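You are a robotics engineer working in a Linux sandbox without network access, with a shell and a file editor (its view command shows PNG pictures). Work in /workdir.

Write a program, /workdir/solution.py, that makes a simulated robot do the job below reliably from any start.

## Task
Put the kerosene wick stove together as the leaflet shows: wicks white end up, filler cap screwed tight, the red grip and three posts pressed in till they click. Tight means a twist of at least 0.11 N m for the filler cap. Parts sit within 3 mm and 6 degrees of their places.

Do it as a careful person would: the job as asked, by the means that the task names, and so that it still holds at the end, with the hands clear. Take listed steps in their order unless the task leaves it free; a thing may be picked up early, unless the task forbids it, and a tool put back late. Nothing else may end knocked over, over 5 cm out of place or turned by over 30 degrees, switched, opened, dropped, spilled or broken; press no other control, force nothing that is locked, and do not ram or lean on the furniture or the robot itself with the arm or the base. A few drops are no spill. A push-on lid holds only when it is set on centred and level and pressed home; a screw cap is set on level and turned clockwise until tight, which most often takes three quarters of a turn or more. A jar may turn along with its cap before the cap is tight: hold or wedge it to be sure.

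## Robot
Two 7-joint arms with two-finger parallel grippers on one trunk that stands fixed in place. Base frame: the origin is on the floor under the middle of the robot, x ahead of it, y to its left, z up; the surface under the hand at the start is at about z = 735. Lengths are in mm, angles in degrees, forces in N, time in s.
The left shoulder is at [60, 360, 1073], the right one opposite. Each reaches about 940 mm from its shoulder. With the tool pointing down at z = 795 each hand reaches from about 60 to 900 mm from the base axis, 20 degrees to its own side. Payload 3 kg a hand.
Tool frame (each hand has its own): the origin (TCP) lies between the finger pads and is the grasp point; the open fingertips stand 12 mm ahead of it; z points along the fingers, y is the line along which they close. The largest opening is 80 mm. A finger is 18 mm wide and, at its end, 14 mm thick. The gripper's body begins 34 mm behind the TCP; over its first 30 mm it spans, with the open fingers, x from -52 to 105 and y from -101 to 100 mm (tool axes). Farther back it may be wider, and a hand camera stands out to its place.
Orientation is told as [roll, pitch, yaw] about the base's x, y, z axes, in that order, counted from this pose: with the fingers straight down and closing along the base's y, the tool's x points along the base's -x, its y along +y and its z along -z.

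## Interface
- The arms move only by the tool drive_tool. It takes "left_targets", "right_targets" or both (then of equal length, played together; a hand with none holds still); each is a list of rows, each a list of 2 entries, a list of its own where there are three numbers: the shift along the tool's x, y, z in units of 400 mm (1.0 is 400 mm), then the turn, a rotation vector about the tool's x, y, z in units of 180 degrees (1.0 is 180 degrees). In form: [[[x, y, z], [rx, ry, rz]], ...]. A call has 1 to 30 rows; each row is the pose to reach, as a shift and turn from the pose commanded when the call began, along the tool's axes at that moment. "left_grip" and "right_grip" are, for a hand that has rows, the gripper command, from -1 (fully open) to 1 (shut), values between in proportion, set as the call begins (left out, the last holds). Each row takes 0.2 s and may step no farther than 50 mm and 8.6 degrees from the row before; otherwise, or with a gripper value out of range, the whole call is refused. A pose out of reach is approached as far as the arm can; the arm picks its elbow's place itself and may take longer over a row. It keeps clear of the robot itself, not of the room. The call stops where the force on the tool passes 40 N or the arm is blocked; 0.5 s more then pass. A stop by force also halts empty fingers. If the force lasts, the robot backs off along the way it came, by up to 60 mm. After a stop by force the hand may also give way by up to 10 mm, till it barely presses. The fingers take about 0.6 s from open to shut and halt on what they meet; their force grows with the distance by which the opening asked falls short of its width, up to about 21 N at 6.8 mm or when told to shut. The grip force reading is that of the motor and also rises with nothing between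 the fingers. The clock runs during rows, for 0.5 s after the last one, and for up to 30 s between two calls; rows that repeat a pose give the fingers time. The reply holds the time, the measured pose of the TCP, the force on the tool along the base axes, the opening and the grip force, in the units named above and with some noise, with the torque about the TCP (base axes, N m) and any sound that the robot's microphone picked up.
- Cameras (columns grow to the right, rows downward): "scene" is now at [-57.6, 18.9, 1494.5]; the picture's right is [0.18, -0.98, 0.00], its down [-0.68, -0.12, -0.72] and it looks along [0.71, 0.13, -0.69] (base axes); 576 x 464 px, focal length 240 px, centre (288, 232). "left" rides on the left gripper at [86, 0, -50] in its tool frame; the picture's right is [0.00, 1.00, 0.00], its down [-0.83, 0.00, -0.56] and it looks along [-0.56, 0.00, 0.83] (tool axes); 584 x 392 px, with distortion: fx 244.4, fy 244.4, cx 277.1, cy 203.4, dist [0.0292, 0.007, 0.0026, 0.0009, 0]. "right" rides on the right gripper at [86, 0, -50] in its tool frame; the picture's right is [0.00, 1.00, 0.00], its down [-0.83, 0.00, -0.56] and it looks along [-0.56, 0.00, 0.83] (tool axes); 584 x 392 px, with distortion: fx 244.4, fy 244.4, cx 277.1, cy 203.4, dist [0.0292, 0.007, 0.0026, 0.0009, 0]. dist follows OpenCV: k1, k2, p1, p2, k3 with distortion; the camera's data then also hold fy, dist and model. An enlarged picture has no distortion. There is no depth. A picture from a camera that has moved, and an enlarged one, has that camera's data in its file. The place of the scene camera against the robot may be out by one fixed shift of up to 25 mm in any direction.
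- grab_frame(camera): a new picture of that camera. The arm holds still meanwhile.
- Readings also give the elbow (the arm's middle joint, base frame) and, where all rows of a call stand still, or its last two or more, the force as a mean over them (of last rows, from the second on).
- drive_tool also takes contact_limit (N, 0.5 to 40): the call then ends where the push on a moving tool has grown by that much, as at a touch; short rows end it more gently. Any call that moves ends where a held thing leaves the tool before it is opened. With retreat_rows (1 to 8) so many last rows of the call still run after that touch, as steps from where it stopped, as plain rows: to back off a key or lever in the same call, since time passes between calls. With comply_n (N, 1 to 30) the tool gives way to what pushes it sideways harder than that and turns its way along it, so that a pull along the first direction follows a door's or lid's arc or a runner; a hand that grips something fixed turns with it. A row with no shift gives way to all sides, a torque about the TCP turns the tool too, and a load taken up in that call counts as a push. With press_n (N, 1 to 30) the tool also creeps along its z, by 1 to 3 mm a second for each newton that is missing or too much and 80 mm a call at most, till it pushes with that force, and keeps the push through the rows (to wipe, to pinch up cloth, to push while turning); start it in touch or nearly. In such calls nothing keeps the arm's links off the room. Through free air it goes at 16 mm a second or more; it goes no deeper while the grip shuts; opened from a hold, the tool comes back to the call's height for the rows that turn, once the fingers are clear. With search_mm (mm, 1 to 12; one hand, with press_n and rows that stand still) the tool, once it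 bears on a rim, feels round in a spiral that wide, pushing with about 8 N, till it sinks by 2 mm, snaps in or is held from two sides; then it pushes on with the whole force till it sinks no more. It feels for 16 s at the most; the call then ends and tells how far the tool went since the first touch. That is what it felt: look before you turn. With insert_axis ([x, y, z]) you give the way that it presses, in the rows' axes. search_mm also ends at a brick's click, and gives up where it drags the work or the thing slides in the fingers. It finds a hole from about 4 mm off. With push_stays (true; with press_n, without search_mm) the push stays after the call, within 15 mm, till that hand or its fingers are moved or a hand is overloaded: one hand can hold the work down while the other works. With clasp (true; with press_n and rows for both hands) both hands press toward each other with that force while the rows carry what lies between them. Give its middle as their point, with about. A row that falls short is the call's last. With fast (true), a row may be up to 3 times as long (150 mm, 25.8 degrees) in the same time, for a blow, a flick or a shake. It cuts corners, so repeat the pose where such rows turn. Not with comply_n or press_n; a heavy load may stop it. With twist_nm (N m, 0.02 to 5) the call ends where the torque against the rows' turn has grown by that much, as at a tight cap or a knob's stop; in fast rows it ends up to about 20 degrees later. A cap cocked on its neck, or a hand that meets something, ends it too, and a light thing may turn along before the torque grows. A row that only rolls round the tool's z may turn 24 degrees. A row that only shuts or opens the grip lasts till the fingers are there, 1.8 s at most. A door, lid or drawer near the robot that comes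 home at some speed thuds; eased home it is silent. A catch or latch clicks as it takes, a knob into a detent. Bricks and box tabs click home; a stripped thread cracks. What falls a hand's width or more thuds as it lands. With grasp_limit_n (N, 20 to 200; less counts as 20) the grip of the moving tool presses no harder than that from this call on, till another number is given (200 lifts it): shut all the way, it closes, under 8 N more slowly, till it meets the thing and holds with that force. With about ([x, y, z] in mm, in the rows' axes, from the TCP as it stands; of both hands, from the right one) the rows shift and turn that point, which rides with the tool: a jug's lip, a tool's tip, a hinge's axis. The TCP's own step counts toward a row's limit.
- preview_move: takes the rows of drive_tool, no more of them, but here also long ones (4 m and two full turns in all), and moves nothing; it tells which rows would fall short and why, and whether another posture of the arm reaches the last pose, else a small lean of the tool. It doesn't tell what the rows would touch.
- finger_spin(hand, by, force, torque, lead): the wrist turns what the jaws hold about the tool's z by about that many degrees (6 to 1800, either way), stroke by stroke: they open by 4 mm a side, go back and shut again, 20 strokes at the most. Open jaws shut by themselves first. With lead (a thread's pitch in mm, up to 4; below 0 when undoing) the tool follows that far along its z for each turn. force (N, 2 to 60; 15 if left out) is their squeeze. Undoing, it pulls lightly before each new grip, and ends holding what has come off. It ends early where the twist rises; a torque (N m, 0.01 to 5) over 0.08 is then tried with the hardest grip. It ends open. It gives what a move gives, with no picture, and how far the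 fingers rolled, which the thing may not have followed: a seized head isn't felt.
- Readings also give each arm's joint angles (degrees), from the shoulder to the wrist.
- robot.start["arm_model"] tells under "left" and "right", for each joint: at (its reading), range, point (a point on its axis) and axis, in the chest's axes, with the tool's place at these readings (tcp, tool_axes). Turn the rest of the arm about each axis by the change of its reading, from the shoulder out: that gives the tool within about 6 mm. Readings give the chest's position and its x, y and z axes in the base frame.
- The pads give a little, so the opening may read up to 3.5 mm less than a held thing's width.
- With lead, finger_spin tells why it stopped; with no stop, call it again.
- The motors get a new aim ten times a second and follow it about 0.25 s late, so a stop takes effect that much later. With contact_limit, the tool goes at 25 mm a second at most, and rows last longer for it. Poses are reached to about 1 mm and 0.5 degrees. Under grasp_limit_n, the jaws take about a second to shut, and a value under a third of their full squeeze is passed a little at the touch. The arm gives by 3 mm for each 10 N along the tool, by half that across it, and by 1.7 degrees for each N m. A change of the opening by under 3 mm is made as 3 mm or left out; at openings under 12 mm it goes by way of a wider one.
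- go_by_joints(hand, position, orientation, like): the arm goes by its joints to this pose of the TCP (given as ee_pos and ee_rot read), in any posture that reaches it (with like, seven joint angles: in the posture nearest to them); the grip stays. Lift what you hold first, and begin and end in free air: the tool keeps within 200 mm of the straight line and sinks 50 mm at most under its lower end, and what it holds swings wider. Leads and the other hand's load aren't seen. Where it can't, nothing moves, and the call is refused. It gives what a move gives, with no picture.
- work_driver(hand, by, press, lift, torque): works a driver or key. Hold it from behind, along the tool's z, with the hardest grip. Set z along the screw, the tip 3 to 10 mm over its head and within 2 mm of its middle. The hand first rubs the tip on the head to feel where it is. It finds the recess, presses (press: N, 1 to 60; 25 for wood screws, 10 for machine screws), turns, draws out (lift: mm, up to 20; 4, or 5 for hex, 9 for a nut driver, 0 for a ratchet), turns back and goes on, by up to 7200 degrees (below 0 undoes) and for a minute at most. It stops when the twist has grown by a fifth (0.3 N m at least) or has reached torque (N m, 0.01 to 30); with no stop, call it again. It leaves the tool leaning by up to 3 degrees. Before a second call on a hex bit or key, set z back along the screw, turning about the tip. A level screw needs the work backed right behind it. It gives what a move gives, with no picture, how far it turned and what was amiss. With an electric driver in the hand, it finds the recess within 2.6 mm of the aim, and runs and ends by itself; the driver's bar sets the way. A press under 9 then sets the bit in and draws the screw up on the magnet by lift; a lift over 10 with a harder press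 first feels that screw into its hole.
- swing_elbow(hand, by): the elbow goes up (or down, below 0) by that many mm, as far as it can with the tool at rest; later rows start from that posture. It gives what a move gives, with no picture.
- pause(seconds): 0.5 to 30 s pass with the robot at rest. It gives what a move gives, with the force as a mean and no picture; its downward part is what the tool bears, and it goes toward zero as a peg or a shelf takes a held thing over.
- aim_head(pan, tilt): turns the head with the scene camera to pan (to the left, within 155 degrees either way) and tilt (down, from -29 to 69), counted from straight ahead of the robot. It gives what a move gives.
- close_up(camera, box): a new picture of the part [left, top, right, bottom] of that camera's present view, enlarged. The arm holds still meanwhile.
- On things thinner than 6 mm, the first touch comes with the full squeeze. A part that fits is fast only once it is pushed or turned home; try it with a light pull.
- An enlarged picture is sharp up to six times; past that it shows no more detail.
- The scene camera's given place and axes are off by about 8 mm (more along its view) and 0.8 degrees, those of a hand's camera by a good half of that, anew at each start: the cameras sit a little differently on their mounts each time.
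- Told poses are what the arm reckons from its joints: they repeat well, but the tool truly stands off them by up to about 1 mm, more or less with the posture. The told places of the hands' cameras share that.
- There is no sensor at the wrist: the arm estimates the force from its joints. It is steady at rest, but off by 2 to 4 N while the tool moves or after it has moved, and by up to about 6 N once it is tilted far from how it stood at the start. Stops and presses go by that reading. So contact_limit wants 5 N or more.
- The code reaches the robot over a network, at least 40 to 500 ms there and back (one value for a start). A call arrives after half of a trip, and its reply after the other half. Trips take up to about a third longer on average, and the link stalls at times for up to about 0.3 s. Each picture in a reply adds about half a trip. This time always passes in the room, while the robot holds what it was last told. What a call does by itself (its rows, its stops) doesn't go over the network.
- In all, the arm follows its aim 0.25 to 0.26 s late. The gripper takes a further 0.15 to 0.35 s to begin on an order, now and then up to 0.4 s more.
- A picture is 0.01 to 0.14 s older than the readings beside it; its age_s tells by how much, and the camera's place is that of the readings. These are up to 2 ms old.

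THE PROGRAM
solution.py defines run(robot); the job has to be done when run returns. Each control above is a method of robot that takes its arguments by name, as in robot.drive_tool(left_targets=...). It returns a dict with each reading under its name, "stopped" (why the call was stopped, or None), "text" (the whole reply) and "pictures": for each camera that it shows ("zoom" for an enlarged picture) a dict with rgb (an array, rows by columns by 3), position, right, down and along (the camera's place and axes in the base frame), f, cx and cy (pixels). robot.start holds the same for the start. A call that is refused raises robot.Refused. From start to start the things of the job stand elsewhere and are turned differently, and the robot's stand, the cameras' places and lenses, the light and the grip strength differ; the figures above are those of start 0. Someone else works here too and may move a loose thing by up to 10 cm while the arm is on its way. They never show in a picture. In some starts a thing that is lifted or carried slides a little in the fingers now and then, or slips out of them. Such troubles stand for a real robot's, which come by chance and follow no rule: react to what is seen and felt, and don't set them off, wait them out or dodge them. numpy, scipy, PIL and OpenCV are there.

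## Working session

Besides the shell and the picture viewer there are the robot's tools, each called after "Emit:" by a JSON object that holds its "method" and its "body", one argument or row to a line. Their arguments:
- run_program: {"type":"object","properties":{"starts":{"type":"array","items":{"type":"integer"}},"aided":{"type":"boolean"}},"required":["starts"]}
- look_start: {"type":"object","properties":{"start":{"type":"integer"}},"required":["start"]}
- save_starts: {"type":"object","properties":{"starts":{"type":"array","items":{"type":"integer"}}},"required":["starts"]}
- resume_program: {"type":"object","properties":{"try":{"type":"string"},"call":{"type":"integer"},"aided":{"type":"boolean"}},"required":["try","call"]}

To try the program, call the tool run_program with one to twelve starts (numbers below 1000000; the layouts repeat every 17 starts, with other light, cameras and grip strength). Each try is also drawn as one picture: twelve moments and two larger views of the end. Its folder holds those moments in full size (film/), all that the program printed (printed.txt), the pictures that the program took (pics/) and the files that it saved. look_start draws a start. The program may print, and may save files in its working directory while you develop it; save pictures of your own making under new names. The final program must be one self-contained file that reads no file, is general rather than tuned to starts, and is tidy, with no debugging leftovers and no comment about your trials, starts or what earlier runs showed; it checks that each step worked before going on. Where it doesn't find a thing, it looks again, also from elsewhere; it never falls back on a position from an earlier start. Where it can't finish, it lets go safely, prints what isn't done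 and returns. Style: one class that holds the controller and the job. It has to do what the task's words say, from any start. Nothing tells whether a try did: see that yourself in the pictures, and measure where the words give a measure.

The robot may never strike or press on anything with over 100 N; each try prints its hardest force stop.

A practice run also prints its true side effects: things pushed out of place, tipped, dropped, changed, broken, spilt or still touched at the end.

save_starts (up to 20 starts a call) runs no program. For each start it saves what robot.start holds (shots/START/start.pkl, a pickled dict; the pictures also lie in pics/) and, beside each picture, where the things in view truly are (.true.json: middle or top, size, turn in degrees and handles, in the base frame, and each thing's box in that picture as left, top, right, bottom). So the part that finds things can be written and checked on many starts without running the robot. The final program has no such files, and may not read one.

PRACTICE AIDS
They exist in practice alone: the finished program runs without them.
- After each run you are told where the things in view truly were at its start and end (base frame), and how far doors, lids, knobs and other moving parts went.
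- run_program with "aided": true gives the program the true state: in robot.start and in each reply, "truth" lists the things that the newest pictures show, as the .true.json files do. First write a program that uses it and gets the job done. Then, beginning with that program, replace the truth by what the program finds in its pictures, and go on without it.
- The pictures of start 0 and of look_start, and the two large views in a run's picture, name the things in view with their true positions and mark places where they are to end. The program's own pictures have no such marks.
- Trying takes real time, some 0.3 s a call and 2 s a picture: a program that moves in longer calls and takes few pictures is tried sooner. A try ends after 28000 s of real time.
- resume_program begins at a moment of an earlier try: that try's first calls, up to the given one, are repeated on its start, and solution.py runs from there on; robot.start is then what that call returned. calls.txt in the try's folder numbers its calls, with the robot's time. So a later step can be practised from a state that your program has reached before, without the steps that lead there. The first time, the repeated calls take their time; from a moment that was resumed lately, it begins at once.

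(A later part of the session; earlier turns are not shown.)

View /workdir/runs/019_start0/film.png

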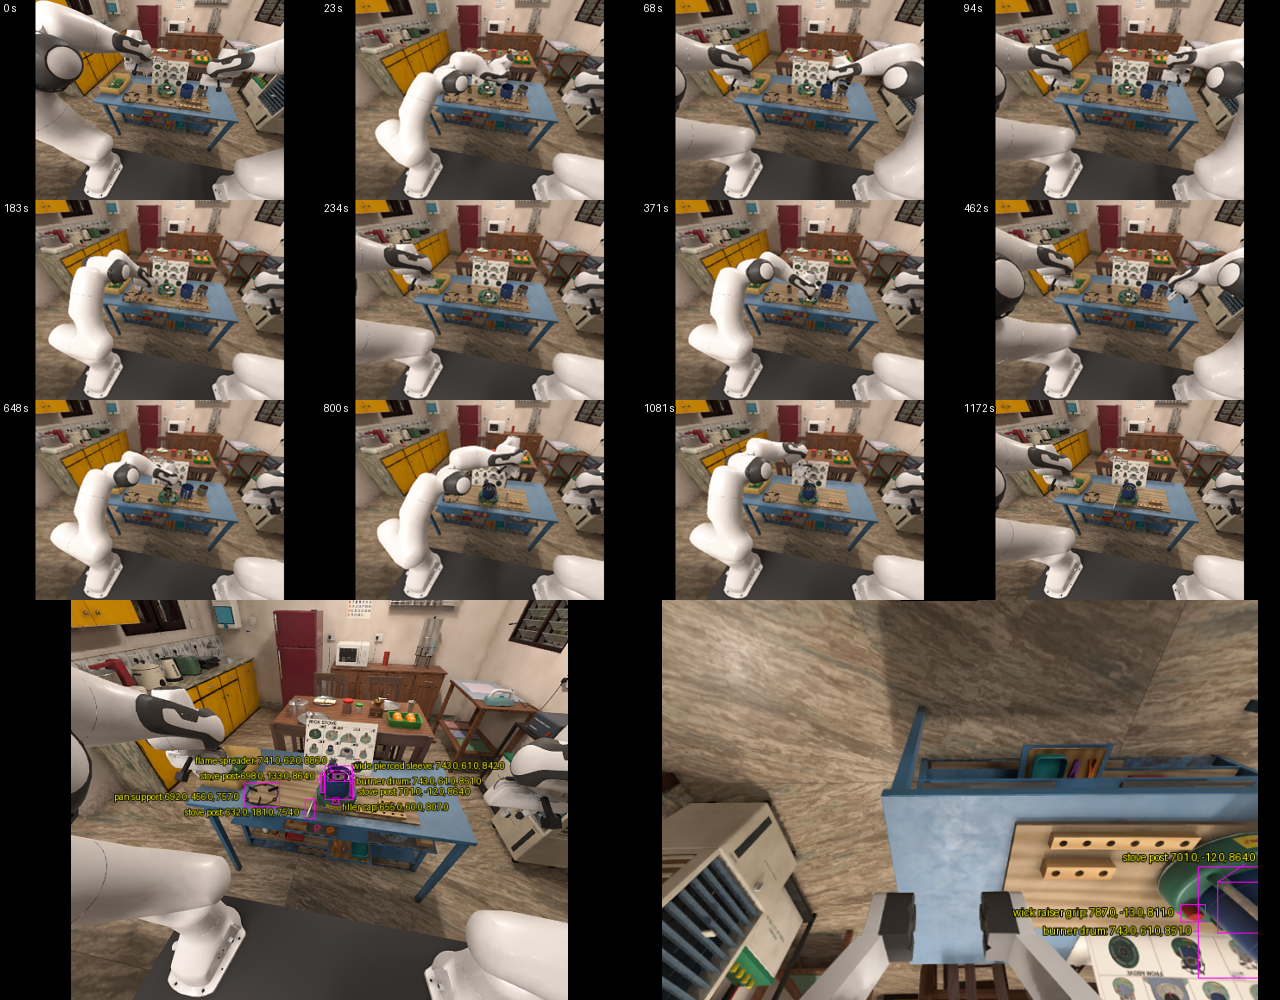

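```bash
cd /workdir; cut -c1-190 runs/019_start1/log.txt | grep -v 'restore' | grep -v 'lower gap' | grep -v 'accept' | sed -n '8,160p'
```

```text
  144   84  survey [array([-1.5,  3.3, -7.4, -4.3, -4.4, -0.3]), array([ 2.3,  1.9, -0.5,  0.5,  3. ,  2.8])]
  144   85  choose_goal [739.1 124.8 747. ] rel[-58. -16.   0.]
  155   88    checked #76 left filler cap cost0.8 grasp[ 0.   0.  15.8] t0 pick[677 181 763|t0@-112 r9 s564] put[670 370 763|t0@-30 r14 s532] ASIDE
  160   89      refit #78 filler cap [677.8 179.6 746.9|t0@54] d[ 0.7 -1.  -0.1] a0.4 ev0.53/0.77
  169   89     refit_held #83 filler cap d[ 0.3 -0.   0.7] a0.2 rot[-0.   0.2 -0. ] ev0.60/0.39 op27.8
  174   89     refit #87 filler cap [670.3 369.7 746.9|t0@167] d[ 0.2 -0.3 -0.1] a0.1 ev0.57/0.77
  174  102    checked #88 left red grip cost5.1 grasp[ 0.   0.  17.6] t0 pick[688 67 765|t0@105 r-45 s613] put[650 230 765|t0@-100 r-43 s526] ASIDE
  191  102      refit #90 red grip [688.7 66.8 747.0|t0@30] d[ 0.7 -0.7 -0. ] a0.4 ev0.65/0.78
  199  102     refit_held #95 red grip d[1.1 0.  0.7] a2.7 rot[-0.   2.7 -0. ] ev0.53/0.42 op23.3
  202  102      call #97 drive_tool  [650.5 230.8 764.8] F[ 1.3 -0.8  1.6] op23.3 stopped in row 4 (left hand): touch
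  205  103     refit #100 red grip [650.8 229.9 747.0|t0@104] d[ 0.7 -0.  -0. ] a0.5 ev0.61/0.78
  205  103    checked #101 left  cost2.1 grasp[ 0.   0.  15.2] t0 pick- put[773 139 811|t0@76 r79 s661] 
  212  103     refit #104 tank [860.2 139.2 747.0|t0@-104] d[ 0.2 -0.2  0. ] a0.0 ev0.63/0.60
  226  104    refit #110 tank [740.6 126.7 747.0|t0@-108] d[-0.1  1.4  0. ] a1.0 ev0.61/0.58
  226  104   checked #111 left red grip cost1.7 grasp[ 0.   0.  17.6] t15 pick[651 230 765|t15@-76 r-23 s508] put[785 52 819|t15@-28 r39 s654] 
  232  104     refit #113 red grip [650.5 230.2 746.9|t1@140] d[-0.4  0.4 -0.1] a0.4 ev0.70/0.78
  242  104    refit_held #118 red grip d[-0.5 -0.  -0.7] a0.5 rot[0.  0.5 0. ] ev0.57/0.40 op22.9
  242  104    refit #118 tank [740.7 126.8 747.0|t0@-114] d[0.1 0.1 0. ] a0.4 ev0.64/0.48
  244  105     call #119 drive_tool  [785.5  53.1 827.7] F[-0.2 -1.2 -0.1] op22.6 stopped in row 6 (left hand): touch
  250  105     call #123 pause  [785.1  52.9 861.1] F[-1.1 -0.8 -2. ] op35.5 
  251  105    refit #125 red grip [786.3 52.4 801.0|t1@-77] d[ 0.5 -0.2 -0. ] a0.5 ev0.64/0.78
  251  105    checked #126 left  cost0.6 grasp[-3.2  0.  34.9] t15 pick- put[783 54 836|t15@-24 r44 s649] 
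  253  105     refit #128 tank [740.6 127.5 747.0|t0@-117] d[-0.   0.6  0. ] a0.1 ev0.69/0.51
  260  105    call #131 drive_tool {'press_n': 24} [783.6  54.2 834.9] F[-9.5  4.2 23.4] op0.0 heard: snap
  266  105     call #135 pause  [783.   54.5 870.2] F[-0.1 -0.8  0.6] op35.9 
  266  106    refit #137 tank [741.6 127.4 747.0|t0@-120] d[ 0.9 -0.1  0. ] a0.2 ev0.66/0.54
  266  106   checked #138 left filler cap cost0.3 grasp[ 0.   0.  15.8] t0 pick[670 370 763|t0@-13 r41 s532] put[655 125 819|t0@60 r37 s553] 
  271  106     refit #140 filler cap [670.3 369.5 746.8|t0@-172] d[ 0.  -0.2 -0.1] a0.1 ev0.55/0.75
  280  106    refit_held #145 filler cap d[-0.5  0.1 -0.2] a0.6 rot[-0.1 -0.6  0. ] ev0.54/0.38 op27.8
  280  106    refit #145 tank [741.3 127.7 747.0|t0@-117] d[-0.3  0.3 -0. ] a0.1 ev0.63/0.38
  283  107     call #146 drive_tool  [653.7 125.2 817.5] F[0.4 0.2 0.2] op27.8 stopped in row 6 (left hand): touch
  286  107    refit #149 filler cap [653.4 125.5 802.9|t0@-68] d[-0.9  0.2 -0.1] a0.5 ev0.52/0.77
  286  107    checked #150 left  cost0.0 grasp[-0.  0. 22.] t0 pick- put[654 125 825|t0@63 r-81 s553] 
  292  107     refit #152 tank [740.6 127.6 747.0|t0@-119] d[-0.6 -0.2  0. ] a0.1 ev0.71/0.56
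  347  107    call #154 finger_spin {'by': 720} [651.9 125.7 821.5] F[ 0.4 -1.1  0.5] op44.0 fingers rolled: 720.0 | strokes: 6
  377  107    call #156 finger_spin {'by': 360} [651.6 125.6 819.2] F[-0.3  0.4 -0.1] op43.3 fingers rolled: 360.0 | strokes: 4
  391  107    call #158 finger_spin {'by': 360} [651.6 125.7 821.7] F[ 0.6  0.7 -1.6] op43.3 fingers rolled: 22.0 | strokes: 2 | stopped: the twist at the wrist rose to the torque asked for
  394  108    refit #161 tank [739.0 127.6 747.0|t0@-122] d[-1.6  0.  -0. ] a0.1 ev0.68/0.48
  394  109   checked #162 left wick cost0.6 grasp[ 0.  0. 35.] t0 pick[614 -97 770|t0@169 r-66 s638] put[703 127 832|t0@58 r-67 s597] 
  398  109     refit #164 wick [613.9 -99.0 735.0|t0@12] d[-0.2 -1.5 -0. ] a0.4 ev0.62/0.76
  408  109    refit_held #169 wick d[ 0.3  0.1 -0.2] a0.7 rot[-0.1  0.7 -0. ] ev0.47/0.41 op10.7
  408  109    refit #169 tank [738.9 127.7 747.0|t0@-121] d[-0.1  0.2 -0. ] a0.0 ev0.66/0.82
  412  110     call #170 drive_tool  [703.  126.3 832.4] F[0.9 0.6 0.2] op10.7 stopped in row 8 (left hand): touch
  415  110    refit #173 wick [702.6 126.3 797.0|t1@-47] d[-0.1 -0.6 -0. ] a0.7 ev0.53/0.60
  415  111   checked #174 left wick cost1.1 grasp[ 0.  0. 35.] t5 pick[632 31 782|t5@14 r-90 s567] put[756 159 832|t5@29 r-89 s625] 
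  419  111     refit #176 wick [631.5 29.6 747.0|t0@3] d[-0.6 -1.4 -0. ] a0.2 ev0.66/0.78
  428  112    refit_held #181 wick d[ 0.5 -0.   0.2] a0.6 rot[0.  0.6 0. ] ev0.52/0.41 op11.1
  428  112    refit #181 tank [739.2 128.3 747.0|t0@-121] d[ 0.3  0.5 -0. ] a0.1 ev0.60/0.50
  434  112    refit #185 wick [755.9 160.0 797.0|t0@-69] d[-0.3 -0.1 -0. ] a0.4 ev0.53/0.62
  434  114   checked #186 left wick cost4.6 grasp[ 0.  0. 35.] t5 pick[711 -21 782|t5@-24 r51 s656] put[758 98 832|t5@-11 r55 s642] 
  443  115     refit #188 wick [711.9 -22.5 747.0|t0@-55] d[ 0.6 -1.2 -0. ] a0.1 ev0.65/0.76
  452  115    refit_held #193 wick d[ 0.4 -0.5 -0.4] a1.0 rot[ 0.2  1.  -0. ] ev0.34/0.45 op11.1
  452  115    refit #193 tank [739.3 127.4 747.0|t0@-119] d[ 0.1 -0.9  0. ] a0.2 ev0.63/0.69
  458  116    refit #198 wick [758.9 96.5 797.0|t1@-27] d[ 1.2 -0.3 -0. ] a1.2 ev0.51/0.59
  458  118   checked #199 left wick cost6.3 grasp[ 0.  0. 38.] t35 pick[689 -124 785|t35@-14 r72 s632] put[775 128 835|t35@-79 r-24 s621] 
  464  118     refit #201 wick [689.8 -125.7 747.1|t0@-42] d[ 1.1 -1.4  0.1] a0.5 ev0.42/0.76
  475  118    refit_held #207 wick d[-0.4  0.3  0.6] a0.9 rot[-0.1 -0.9  0.1] ev0.48/0.36 op11.1
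  475  118    refit #207 tank [739.3 128.2 747.0|t0@-117] d[-0.   0.9 -0. ] a0.4 ev0.52/0.58
  482  118    refit #212 wick [775.3 128.7 797.0|t0@-124] d[ 0.  -0.8  0. ] a0.3 ev0.39/0.59
  489  120   checked #214 right wick cost10.3 grasp[-8.  0. 35.] t30 pick[691 -199 782|t30@-14 r-78 s504] put[719 89 832|t30@63 r-12 s636] 
  494  120     refit #216 wick [699.3 -201.7 747.0|t1@154] d[-0.2 -0.2 -0. ] a0.9 ev0.57/0.76
  506  121    refit_held #221 wick d[-0.1  0.1  0.4] a0.4 rot[-0.  -0.4  0. ] ev0.14/0.34 op10.7
  506  121    refit #221 tank [737.9 128.0 747.0|t0@-117] d[-1.3 -0.2 -0. ] a0.1 ev0.44/0.59
  512  121    refit #225 wick [720.8 96.4 797.0|t1@57] d[-0.   0.4 -0. ] a0.7 ev0.51/0.59
  512  131   checked #226 right post cost0.3 grasp[  0.    0.  116.8] t0 pick[727 -169 864|t0@80 r19 s606] put[645 40 864|t0@100 r21 s621] ASIDE
  526  131     refit #229 post [727.5 -169.5 747.0|t1@163] d[-0.1  0.1 -0. ] a0.6 ev0.36/0.66
  537  131    refit_held #234 post d[-0.5 -0.6  0.2] a0.4 rot[ 0.2 -0.3 -0. ] ev0.49/0.50 op12.9
  542  132    refit #238 post [645.1 39.6 747.0|t0@-87] d[ 0.1 -0.6 -0. ] a0.2 ev0.57/0.79
  542  141   checked #239 right post cost0.4 grasp[  0.    0.  116.8] t5 pick[727 -214 864|t5@-32 r90 s582] put[715 -20 864|t5@-20 r87 s638] ASIDE
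  554  141     refit #241 post [726.6 -214.3 747.0|t0@-76] d[-0.2 -0.  -0. ] a0.2 ev0.41/0.79
  565  141    refit_held #246 post d[-0.1 -0.   0.1] a0.1 rot[-0.1 -0.1 -0. ] ev0.38/0.52 op13.3
  568  142     call #247 drive_tool  [714.7 -20.  863.8] F[-2.1 -1.5  2.7] op13.3 stopped in row 4 (right hand): touch
  570  142    refit #250 post [713.7 -19.4 747.0|t0@-56] d[-1.1  0.3 -0. ] a0.3 ev0.40/0.79
  570  152   checked #251 right post cost0.2 grasp[  0.    0.  116.8] t0 pick[727 -124 864|t0@30 r-85 s619] put[695 5 864|t0@-10 r-85 s644] ASIDE
  590  153     refit #254 post [724.9 -125.9 747.0|t2@36] d[-0.6 -0.5 -0. ] a1.6 ev0.55/0.78
  601  153    refit_held #260 post d[-2.7  1.8 -0.3] a1.4 rot[-0.7 -1.2 -0. ] ev0.57/0.45 op12.9
  608  153    refit #265 post [695.7 5.6 747.0|t0@167] d[ 0.5  0.6 -0. ] a0.2 ev0.53/0.79
  608  153   checked #266 right wick cost5.6 grasp[ 0.  0. 38.] t25 pick[765 -186 785|t25@13 r-46 s575] put[719 159 835|t25@43 r-40 s677] 
  611  153     refit #268 wick [763.4 -186.7 746.9|t0@18] d[-1.2 -0.3 -0.1] a0.4 ev0.52/0.76
  622  154    refit_held #273 wick d[-1.6  0.5  0.8] a2.4 rot[-0.2 -2.4  0.1] ev0.53/0.43 op10.7
  622  154    refit #273 tank [737.3 128.4 747.0|t0@-117] d[-0.6  0.4 -0. ] a0.0 ev0.51/0.57
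  626  154     call #275 drive_tool  [718.3 158.7 834.9] F[ 0.5 -1.5  2.7] op10.7 stopped in row 8 (right hand): touch
  629  154    refit #278 wick [717.9 158.9 797.0|t1@33] d[-0.1  0.1 -0. ] a0.6 ev0.44/0.59
  638  154     call #281 pause  [ 427.3 -479.1 1047.6] F[-1.2 -1.   0.7] op23.7 
  639  154   checked #283 left narrow sleeve cost0.1 grasp[ 0.  0. 80.] t5 pick[807 330 827|t5@-1 r45 s644] put[737 128 877|t5@-17 r47 s610] 
  644  154     refit #285 narrow sleeve [807.8 329.9 746.9|t0@-138] d[ 0.4 -0.3 -0.1] a0.4 ev0.67/0.84
  653  155    refit_held #290 narrow sleeve d[ 0.2 -0.2 -0.1] a0.3 rot[ 0.1  0.3 -0. ] ev0.58/0.68 op51.1
  653  155    refit #290 tank [738.9 128.3 747.0|t0@-117] d[ 1.6 -0.1 -0. ] a0.3 ev0.56/0.48
  657  155     call #291 drive_tool  [739.5 128.5 876.9] F[0.4 0.8 2.7] op51.1 stopped in row 10 (left hand): touch
  660  155    refit #294 narrow sleeve [739.1 129.0 797.0|t0@-156] d[-0.   0.6 -0. ] a0.4 ev0.58/0.75
  666  156   checked #296 right wide sleeve cost5.7 grasp[ 0.  50.3 86. ] t20 pick[820 -224 833|t20@55 r4 s641] put[689 134 883|t20@83 r4 s666] 
  671  156     refit #298 wide sleeve [861.6 -251.8 746.6|t0@-119] d[ 0.2  0.2 -0.4] a0.4 ev0.67/0.81
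  682  156    refit_held #303 wide sleeve d[-0.6  1.3  0.3] a0.4 rot[-0.2  0.3  0.1] ev0.62/0.50 op3.0
  682  156    refit #303 tank [738.1 129.0 747.0|t0@-117] d[-0.8  0.7 -0. ] a0.0 ev0.54/0.18
  689  156    refit #307 wide sleeve [738.0 130.0 796.3|t0@-11] d[-0.   1.  -0.7] a0.1 ev0.63/0.82
  689  157   checked #308 right drum cost3.1 grasp[  0.   63.7 107. ] t20 pick[781 -53 854|t20@69 r6 s652] put[675 136 904|t20@83 r3 s656] 
  693  157     refit #310 drum [841.9 -75.7 746.8|t0@169] d[-0.  -1.2 -0.2] a0.1 ev0.67/0.51
  703  158    refit_held #315 drum d[-0.4  1.1  1.4] a0.8 rot[-0.5 -0.7  0.2] ev0.48/0.34 op3.3
  703  158     lose tank [738.1 129.0 747.0|t0@-117]
  703  158     !! refit RuntimeError("the tank isn't where it was expected")
  716  158   lose post [645.1 39.6 747.0|t0@-87]
  716  159   lose post [695.7 5.6 747.0|t0@167]
  716  159   recognise #325 views3 near[738.1 129.  762. ] lost['tank', 'post', 'post']
  754  191   recognise #334 views3 near[738.1 129.  762. ] lost['tank', 'post', 'post']
  793  229   recognise #343 views3 nearNone lost['tank', 'post', 'post']
  833  262   lose post [713.7 -19.4 747.0|t0@-56]
  833  262   recognise #352 views3 near[738.1 129.  762. ] lost['tank', 'post', 'post', 'post']
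  871  299   recognise #361 views3 near[738.1 129.  762. ] lost['tank', 'post', 'post', 'post']
  909  335   recognise #370 views3 nearNone lost['tank', 'post', 'post', 'post']
  948  371   lose post [715.1 -19.6 747.0|t0@156]
  948  371   recognise #379 views3 near[738.1 129.  762. ] lost['tank', 'post', 'post', 'post']
  986  406   recognise #388 views3 near[738.1 129.  762. ] lost['tank', 'post', 'post', 'post']
 1039  447   lose spreader [677.4 290.2 747.0|t0@164]
 1039  447   recognise #399 views3 nearNone lost['tank', 'post', 'post', 'spreader']
 1080  488   recognise #408 views3 near[738.1 129.  762. ] lost['tank', 'post', 'post', 'spreader']
 1115  516   recognise #417 views3 near[738.1 129.  762. ] lost['tank', 'post', 'post', 'spreader']
 1153  553   recognise #426 views3 nearNone lost['tank', 'post', 'post']
 1153  585   !! step LookupError("the tank can't be found")
 1153  585   !! checked RuntimeError('no move is within reach')
 1191  585   call #427 drive_tool  [ 576.5 -249.3  848.8] F[-0.5 -2.4 -2.4] op2.6 stopped in row 19 (right hand): touch
 1192  585   call #428 drive_tool  [ 577.  -250.   845.5] F[-1.4 -2.1 -0.8] op2.6 stopped in row 2 (right hand): touch
 1199  585  END [('drum', 1), ('spreader', 1), ('post', 3), ('pan support', 1)] real 2491 mem 1353
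```

```bash
cd /workdir; cut -c1-200 runs/019_start6/log.txt | sed -n '1,160p'
```

```text
    8    3   find_landmark [806.7 147.3 747.0|t0@0] yaw-0.0
   43    5   calibrate tank views5 [808.0 141.0 747.0|t0@-60] [-3.7 -0.9 -4.5 -3.9 -3.2 -6.2]
   70    7   find_landmark [634.3 -109.7 747.0|t0@0] yaw-0.1
   97    8   calibrate racks views5 [627.8 -110.0 747.0|t0@-102] [-0.9 -4.7 -0.8  3.1  0.5 -1.8]
  120   10   recognise #65 views18 nearNone lost['red grip', 'filler cap', 'wick', 'wick']
  120   16    restore drum [834.5 -93.5 747.0|t0@173] mid[834.2 -93.5 801. ] b0.58 
  120   21    restore wide sleeve [837.6 -257.5 747.0|t0@152] mid[ 837.5 -257.5  792. ] b0.47 
  120   34    restore pan support [630.1 504.1 747.0|t0@26] mid[630.1 504.1 758.2] b0.42 
  120   38    restore narrow sleeve [755.5 331.1 747.0|t0@146] mid[755.5 331.1 789. ] b0.48 
  120   39    restore spreader [659.3 325.9 747.0|t0@42] mid[659.3 325.9 760.5] b0.46 
  120   42    restore post [677.7 -170.0 747.0|t0@-106] mid[ 677.6 -170.   814. ] b0.49 
  120   42    restore post [677.9 -215.3 747.0|t0@-159] mid[ 677.8 -215.4  814. ] b0.49 
  120   42    restore post [677.5 -124.8 747.0|t0@-66] mid[ 677.5 -124.8  814. ] b0.47 
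  120   45    restore filler cap [627.7 217.1 747.0|t0@-96] mid[627.7 217.1 755.4] b0.48 
  120   49    restore wick [656.5 -73.8 747.0|t0@-18] mid[656.5 -73.8 769.8] b0.50 
  120   49    restore wick [747.8 -67.6 747.0|t0@166] mid[747.8 -67.6 769.8] b0.49 
  120   49    restore wick [648.8 -170.1 747.0|t0@-170] mid[ 648.7 -170.1  769.8] b0.46 
  120   49    restore wick [642.7 -128.9 747.0|t0@-163] mid[ 642.7 -128.9  769.8] b0.46 
  120   62    restore wick [561.0 -104.1 737.4|t44@0] mid[ 576.7 -104.   753.9] b0.42 HINT
  120   62    restore wick [677.5 -333.5 739.4|t71@113] mid[ 669.  -313.6  746.7] b0.41 HINT
  120   68    restore red grip [566.5 164.8 735.0|t0@-88] mid[566.5 164.8 744.4] b0.48 HINT
  120   69   recognise #65 views18 nearNone lost['red grip', 'wick', 'wick']
  120   79    restore wick [560.8 -104.1 737.3|t44@0] mid[ 576.7 -104.   753.6] b0.42 HINT
  120   79    restore wick [677.7 -333.4 739.3|t71@114] mid[ 669.  -313.6  746.5] b0.40 HINT
  120   84    restore red grip [566.4 164.8 735.0|t0@-65] mid[566.4 164.8 744.4] b0.48 HINT
  171   85   recognise #75 views3 near[566.4 164.8 762. ] lost['red grip', 'wick', 'wick']
  171   87    restore red grip [566.4 166.2 735.0|t0@-122] mid[566.4 166.2 744.4] b0.50 
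  196   88   recognise #85 views3 near[ 669.  -313.6  762. ] lost['wick', 'wick']
  196   92    restore wick [677.7 -336.1 741.2|t77@113] mid[ 669.2 -315.6  746.5] b0.35 
  220   92   lose post [677.9 -215.4 747.0|t0@-159]
  220   92   recognise #95 views3 near[ 576.7 -104.   762. ] lost['wick', 'post']
  220   95    restore wick [560.2 -104.5 737.3|t45@1] mid[ 576.4 -104.2  753.3] b0.37 
  244   96   recognise #105 views3 near[ 677.9 -215.4  762. ] lost['post']
  244   97    restore post [677.2 -214.9 747.0|t0@-175] mid[ 677.2 -214.9  814. ] b0.48 
  244   97  survey [array([-1.3, -4.7, -0.9,  3.8,  1.4, -2.5]), array([-4. , -1.1, -4.2, -4.6, -2.1, -7.9])]
  244   98  choose_goal [689.1 100.3 747. ] rel[-57.9 -40.1  -0. ]
  252   98    checked #107 left  cost1.5 grasp[ 0.   0.  15.2] t0 pick- put[721 141 811|t0@156 r29 s611] 
  258   98     refit #109 tank [808.2 141.5 747.0|t0@-21] d[0.1 0.5 0. ] a0.1 ev0.65/0.57
  263   98     lower gap -0.3 err[-0.2  0. ] F[-0.1  0.7  0.2]
  275   99    refit #116 tank [690.4 105.4 747.0|t0@-18] d[ 0.2  2.7 -0. ] a2.0 ev0.43/0.56
  275  100   checked #117 left red grip cost6.1 grasp[ 0.   0.  23.6] t15 pick[566 166 759|t15@-2 r66 s428] put[737 32 825|t15@-8 r65 s620] 
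  280  100     refit #119 red grip [568.4 166.0 735.1|t0@-124] d[ 2.  -0.2  0.1] a0.4 ev0.51/0.78
  285  100     lower gap 0.3 err[0.6 0.1] F[-1.2  1.9 -0.4]
  292  100    refit_held #125 red grip d[-0.9 -0.1 -0.2] a1.1 rot[ 0.  -1.1 -0. ] ev0.33/0.42 op21.6
  292  100    refit #125 tank [690.9 106.9 747.0|t0@-18] d[0.5 1.5 0. ] a0.5 ev0.42/0.51
  296  100     call #127 drive_tool  [736.8  32.1 835.7] F[-1.1  1.   1.6] op21.6 stopped in row 5 (left hand): touch
  297  100     call #128 drive_tool  [736.7  32.3 835.7] F[-1.   1.1  0. ] op21.6 stopped in row 3 (left hand): touch
  297  100    lower gap 12.7 err[-0.1 -0.6] F[-1.   1.1  0. ]
  304  101    call #129 drive_tool {'press_n': 8, 'search_mm': 4} [733.6  29.4 822.8] F[-0.7  0.9 -0.1] op21.3 the left tool went since the first touch: [-3.0, -3.4, -12.9] | stops so far: 1, the hard
  306  101    call #130 drive_tool  [733.6  29.  823.1] F[-1.   0.4 -0.5] op36.3 stops so far: 1, the hardest at 40 N
  307  101     call #131 drive_tool  [733.5  28.5 869. ] F[-1.8  1.3 -0.8] op36.3 stops so far: 1, the hardest at 40 N
  307  101     lose red grip [736.6 32.9 801.0|t0@-18]
  307  101     !! refit RuntimeError("the red grip isn't where it was expected")
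  313  101    call #134 drive_tool  [736.   86.9 951.6] F[-0.9  0.5 -0.1] op79.8 stops so far: 1, the hardest at 40 N
  319  101    call #137 drive_tool  [682.3  32.5 951.8] F[0.1 0.6 0.8] op79.8 stops so far: 1, the hardest at 40 N
  325  101    call #140 drive_tool  [718.2 -18.4 952.8] F[-1.8  1.5 -0.2] op79.8 stops so far: 1, the hardest at 40 N
  325  102   recognise #141 views3 near[736.6  32.9 762. ] lost['red grip']
  325  104    restore red grip [741.6 -39.5 758.9|t90@-158] mid[732.9 -43.  758.9] b0.45 
  348  119     call #142 drive_tool  [ 430.1  500.5 1047.5] F[-1.1  0.7  0. ] op79.8 stops so far: 1, the hardest at 40 N
  348  119   checked #143 right wick cost9.5 grasp[ 0.  0. 41.] t10 pick[748 -68 788|t10@-14 r96 s639] put[610 -270 788|t10@-20 r104 s449] ASIDE
  356  119      call #144 drive_tool  [730.4 -91.1 908.2] F[-2.8 -1.8  0.2] op24.0 stops so far: 1, the hardest at 40 N
  358  119      call #145 drive_tool  [748.3 -66.9 833.4] F[-2.2 -1.1 -1.4] op24.0 stops so far: 1, the hardest at 40 N
  358  119      lose wick [747.9 -67.6 747.0|t0@166]
  358  119      !! refit RuntimeError("the wick isn't where it was expected")
  361  119    call #148 drive_tool  [748.  -67.3 876.8] F[-2.6 -2.7 -1.2] op24.0 stops so far: 1, the hardest at 40 N
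  367  120    call #149 drive_tool  [735.4 -34.1 911.2] F[-2.8 -2.4 -0.8] op80.1 stops so far: 1, the hardest at 40 N
  372  120    call #150 drive_tool  [729.8 -15.5 954.7] F[-1.3 -1.3 -2.2] op80.1 stops so far: 1, the hardest at 40 N
  377  120    call #153 drive_tool  [692.  -66.6 953.3] F[ 0.  -1.3 -0.3] op80.1 stops so far: 1, the hardest at 40 N
  383  120    call #156 drive_tool  [ 747.6 -122.5  953.4] F[-2.5 -2.1 -1.4] op80.1 stops so far: 1, the hardest at 40 N
  383  120   recognise #157 views3 near[747.9 -67.6 762. ] lost['wick']
  383  122    restore wick [748.0 -67.8 747.0|t0@-144] mid[748.  -67.8 769.8] b0.49 
  383  152   checked #158 right wick cost9.5 grasp[ 0.  0. 41.] t10 pick[748 -68 788|t10@-14 r96 s639] put[610 -270 788|t10@-20 r104 s449] ASIDE
  419  152      call #159 drive_tool  [748.5 -68.1 833.6] F[-1.1 -0.8  0.6] op23.7 stops so far: 1, the hardest at 40 N
  419  152      lose wick [748.0 -67.8 747.0|t0@-144]
  419  152      !! refit RuntimeError("the wick isn't where it was expected")
  421  152    call #162 drive_tool  [748.3 -68.7 876.2] F[-1.8 -2.5 -0.3] op23.7 stops so far: 1, the hardest at 40 N
  428  152    call #163 drive_tool  [736.5 -33.9 911.4] F[-2.3 -3.6 -0.9] op79.5 stops so far: 1, the hardest at 40 N
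  433  152    call #164 drive_tool  [729.4 -15.5 953.8] F[-1.8 -0.4 -0.6] op79.5 stops so far: 1, the hardest at 40 N
  438  153    call #167 drive_tool  [693.2 -67.8 954.1] F[-1.9 -2.2 -1.3] op79.5 stops so far: 1, the hardest at 40 N
  444  153    call #170 drive_tool  [ 747.3 -122.2  953.6] F[-2.  -0.1  1.2] op79.5 stops so far: 1, the hardest at 40 N
  444  153   recognise #171 views3 near[748.  -67.8 762. ] lost['wick']
  444  155    restore wick [747.7 -67.7 747.0|t0@-144] mid[747.7 -67.7 769.8] b0.50 
  444  181   checked #172 right wick cost9.5 grasp[ 0.  0. 41.] t10 pick[748 -68 788|t10@-14 r96 s638] put[610 -270 788|t10@-20 r104 s449] ASIDE
  478  181      call #173 drive_tool  [747.7 -67.6 834.5] F[-2.6 -2.4  1. ] op23.7 stops so far: 1, the hardest at 40 N
  478  181      lose wick [747.7 -67.7 747.0|t0@-144]
  478  181      !! refit RuntimeError("the wick isn't where it was expected")
  481  182    call #176 drive_tool  [747.8 -68.1 875.9] F[-1.6 -1.3 -0.7] op23.7 stops so far: 1, the hardest at 40 N
  487  182    call #177 drive_tool  [735.3 -33.7 912. ] F[-2.  -2.1  0.3] op79.8 stops so far: 1, the hardest at 40 N
  492  182    call #178 drive_tool  [729.  -15.2 953.2] F[-2.3 -1.  -0.8] op79.8 stops so far: 1, the hardest at 40 N
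  498  182    call #181 drive_tool  [692.  -67.6 954.5] F[-0.8 -0.2 -0.5] op79.8 stops so far: 1, the hardest at 40 N
  504  182    call #184 drive_tool  [ 747.4 -122.4  953.6] F[-3.8 -0.3  1.5] op79.8 stops so far: 1, the hardest at 40 N
  504  182   recognise #185 views3 near[747.7 -67.7 762. ] lost['wick']
  504  183    restore wick [747.6 -67.8 747.0|t0@-166] mid[747.6 -67.8 769.8] b0.49 
  504  200   checked #186 right wick cost9.5 grasp[ 0.  0. 41.] t10 pick[748 -68 788|t10@-16 r94 s639] put[610 -270 788|t10@-20 r104 s449] ASIDE
  527  200      call #187 drive_tool  [747.4 -68.1 833.1] F[-2.6 -3.1 -1.1] op24.0 stops so far: 1, the hardest at 40 N
  527  200      lose wick [747.6 -67.8 747.0|t0@-166]
  527  200      !! refit RuntimeError("the wick isn't where it was expected")
  529  200    call #190 drive_tool  [747.  -68.4 876.4] F[-2.6 -0.5 -1.8] op24.0 stops so far: 1, the hardest at 40 N
  536  200    call #191 drive_tool  [735.7 -32.3 914.8] F[-4.1 -2.3 -0.7] op79.8 stops so far: 1, the hardest at 40 N
  541  200    call #192 drive_tool  [729.  -16.  953.8] F[-3.7 -3.8  0.3] op79.8 stops so far: 1, the hardest at 40 N
  546  201    call #195 drive_tool  [692.2 -66.7 953.8] F[-1.9  0.  -0.9] op79.8 stops so far: 1, the hardest at 40 N
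  552  201    call #198 drive_tool  [ 747.  -123.5  953.7] F[-3.6 -0.3 -0.6] op79.8 stops so far: 1, the hardest at 40 N
  552  201   recognise #199 views3 near[747.6 -67.8 762. ] lost['wick']
  552  202    restore wick [747.8 -68.3 747.0|t0@-143] mid[747.8 -68.3 769.8] b0.49 
  552  219   checked #200 right wick cost9.5 grasp[ 0.  0. 41.] t10 pick[748 -68 788|t10@-13 r98 s638] put[610 -270 788|t10@-20 r104 s449] ASIDE
  576  219      call #201 drive_tool  [747.7 -68.2 832.9] F[-2.2 -1.3  0.6] op23.4 stops so far: 1, the hardest at 40 N
  576  219      lose wick [747.8 -68.3 747.0|t0@-143]
  576  219      !! refit RuntimeError("the wick isn't where it was expected")
  579  220    call #204 drive_tool  [746.9 -69.1 876.8] F[-1.4 -1.3  0.9] op23.4 stops so far: 1, the hardest at 40 N
  586  220    call #205 drive_tool  [736.1 -33.5 911.8] F[-1.6 -1.3 -0.4] op80.1 stops so far: 1, the hardest at 40 N
  591  220    call #206 drive_tool  [729.6 -16.6 953.7] F[-4.7 -2.5  0. ] op80.1 stops so far: 1, the hardest at 40 N
  596  220    call #209 drive_tool  [692.  -68.  953.8] F[-2.  -0.3  0.1] op80.1 stops so far: 1, the hardest at 40 N
  602  220    call #212 drive_tool  [ 747.5 -123.1  953.7] F[-3.7 -0.9 -1.5] op80.1 stops so far: 1, the hardest at 40 N
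  602  220   recognise #213 views3 near[747.8 -68.3 762. ] lost['wick']
  602  221    restore wick [747.8 -68.0 747.0|t0@-152] mid[747.8 -68.  769.8] b0.49 
  602  246   checked #214 right wick cost9.5 grasp[ 0.  0. 41.] t10 pick[748 -68 788|t10@-12 r98 s638] put[610 -270 788|t10@-20 r104 s449] ASIDE
  634  246      call #215 drive_tool  [748.1 -68.1 832.6] F[-2.5 -2.  -0.5] op24.0 stops so far: 1, the hardest at 40 N
  634  246      lose wick [747.8 -68.0 747.0|t0@-152]
  634  246      !! refit RuntimeError("the wick isn't where it was expected")
  636  246    call #218 drive_tool  [747.8 -67.8 877.5] F[-2.2 -0.9 -1.6] op24.0 stops so far: 1, the hardest at 40 N
  643  246    call #219 drive_tool  [736.6 -34.3 911.7] F[-2.8 -2.1 -0.8] op80.1 stops so far: 1, the hardest at 40 N
  648  246    call #220 drive_tool  [728.9 -15.7 953.2] F[-3.1 -1.9 -1.2] op80.1 stops so far: 1, the hardest at 40 N
  652  246    call #223 drive_tool  [692.3 -67.6 954.1] F[-2.2  0.7 -1.1] op80.1 stops so far: 1, the hardest at 40 N
  659  247    call #226 drive_tool  [ 747.7 -122.9  953. ] F[-3.  -0.5  0. ] op80.1 stops so far: 1, the hardest at 40 N
  659  247   recognise #227 views3 near[747.8 -68.  762. ] lost['wick']
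  659  247    restore wick [747.7 -68.1 747.0|t0@-146] mid[747.6 -68.1 769.8] b0.48 
  659  258   checked #228 right wick cost9.5 grasp[ 0.  0. 41.] t10 pick[748 -68 788|t10@-16 r94 s639] put[610 -270 788|t10@-20 r104 s449] ASIDE
  676  258      call #229 drive_tool  [747.9 -68.4 833.5] F[-5.2 -3.6  1.3] op24.0 stops so far: 1, the hardest at 40 N
  676  258      lose wick [747.7 -68.1 747.0|t0@-146]
  676  258      !! refit RuntimeError("the wick isn't where it was expected")
  678  258    call #232 drive_tool  [747.2 -68.6 876.5] F[-2.4 -2.3  0. ] op24.0 stops so far: 1, the hardest at 40 N
  685  258    call #233 drive_tool  [735.2 -33.  913.8] F[-2.7 -2.8 -1.1] op79.8 stops so far: 1, the hardest at 40 N
  690  258    call #234 drive_tool  [729.5 -16.1 954.3] F[-3.  -0.8 -0.3] op79.8 stops so far: 1, the hardest at 40 N
  695  259    call #237 drive_tool  [692.9 -68.4 953.3] F[-1.3 -0.1 -0.3] op79.8 stops so far: 1, the hardest at 40 N
  701  259    call #240 drive_tool  [ 747.4 -123.5  953.6] F[-3.6 -1.4  0.7] op79.8 stops so far: 1, the hardest at 40 N
  701  259   recognise #241 views3 near[747.6 -68.1 762. ] lost['wick']
  701  260    restore wick [747.9 -68.3 747.0|t0@-138] mid[747.9 -68.3 769.8] b0.50 
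  701  272   checked #242 right wick cost9.5 grasp[ 0.  0. 41.] t15 pick[748 -68 788|t15@-8 r102 s625] put[610 -270 788|t15@-30 r92 s442] ASIDE
  720  272      call #243 drive_tool  [747.6 -67.4 834.5] F[-1.9 -2.8  0.1] op23.1 stops so far: 1, the hardest at 40 N
  720  272      lose wick [747.9 -68.3 747.0|t0@-138]
  720  272      !! refit RuntimeError("the wick isn't where it was expected")
  722  272    call #246 drive_tool  [747.2 -67.3 874.7] F[-1.8 -1.3  0.1] op23.1 stops so far: 1, the hardest at 40 N
  729  272    call #247 drive_tool  [736.2 -34.9 910.2] F[-2.5 -2.5 -1.1] op80.1 stops so far: 1, the hardest at 40 N
  734  272    call #248 drive_tool  [729.6 -16.4 953.3] F[-4.5  0.  -0.6] op80.1 stops so far: 1, the hardest at 40 N
  739  272    call #251 drive_tool  [692.4 -68.  954.1] F[-3.  -0.2 -1.2] op80.1 stops so far: 1, the hardest at 40 N
  745  272    call #254 drive_tool  [ 747.4 -124.   954.3] F[-2.8 -1.4 -1.5] op80.1 stops so far: 1, the hardest at 40 N
  745  273   recognise #255 views3 near[747.9 -68.3 762. ] lost['wick']
  745  274    restore wick [747.6 -68.3 747.0|t0@-145] mid[747.6 -68.3 769.8] b0.47 
  745  288   checked #256 right wick cost9.5 grasp[ 0.  0. 41.] t10 pick[748 -68 788|t10@-15 r96 s638] put[610 -270 788|t10@-20 r104 s449] ASIDE
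  766  288      call #257 drive_tool  [748.1 -68.8 832.4] F[-1.8 -0.9 -0.4] op24.0 stops so far: 1, the hardest at 40 N
  766  288      lose wick [747.6 -68.3 747.0|t0@-145]
  766  288      !! refit RuntimeError("the wick isn't where it was expected")
  769  289   call #259 drive_tool  [748.1 -68.6 907.6] F[-2.6 -1.1 -2. ] op24.0 stops so far: 1, the hardest at 40 N
  776  289   call #260 drive_tool  [ 441.8 -465.8 1042.8] F[-3.8 -0.6  0.1] op24.0 stops so far: 1, the hardest at 40 N
  778  289   call #261 drive_tool  [ 430.4 -479.6 1048.9] F[-1.2  0.  -2.2] op24.0 stops so far: 1, the hardest at 40 N
  778  289  END [('red grip', 1), ('filler cap', 1), ('wick', 6), ('narrow sleeve', 1), ('wide sleeve', 1), ('drum', 1), ('spreader', 1), ('post', 3), ('pan support', 1)] real 1354 mem 347
```

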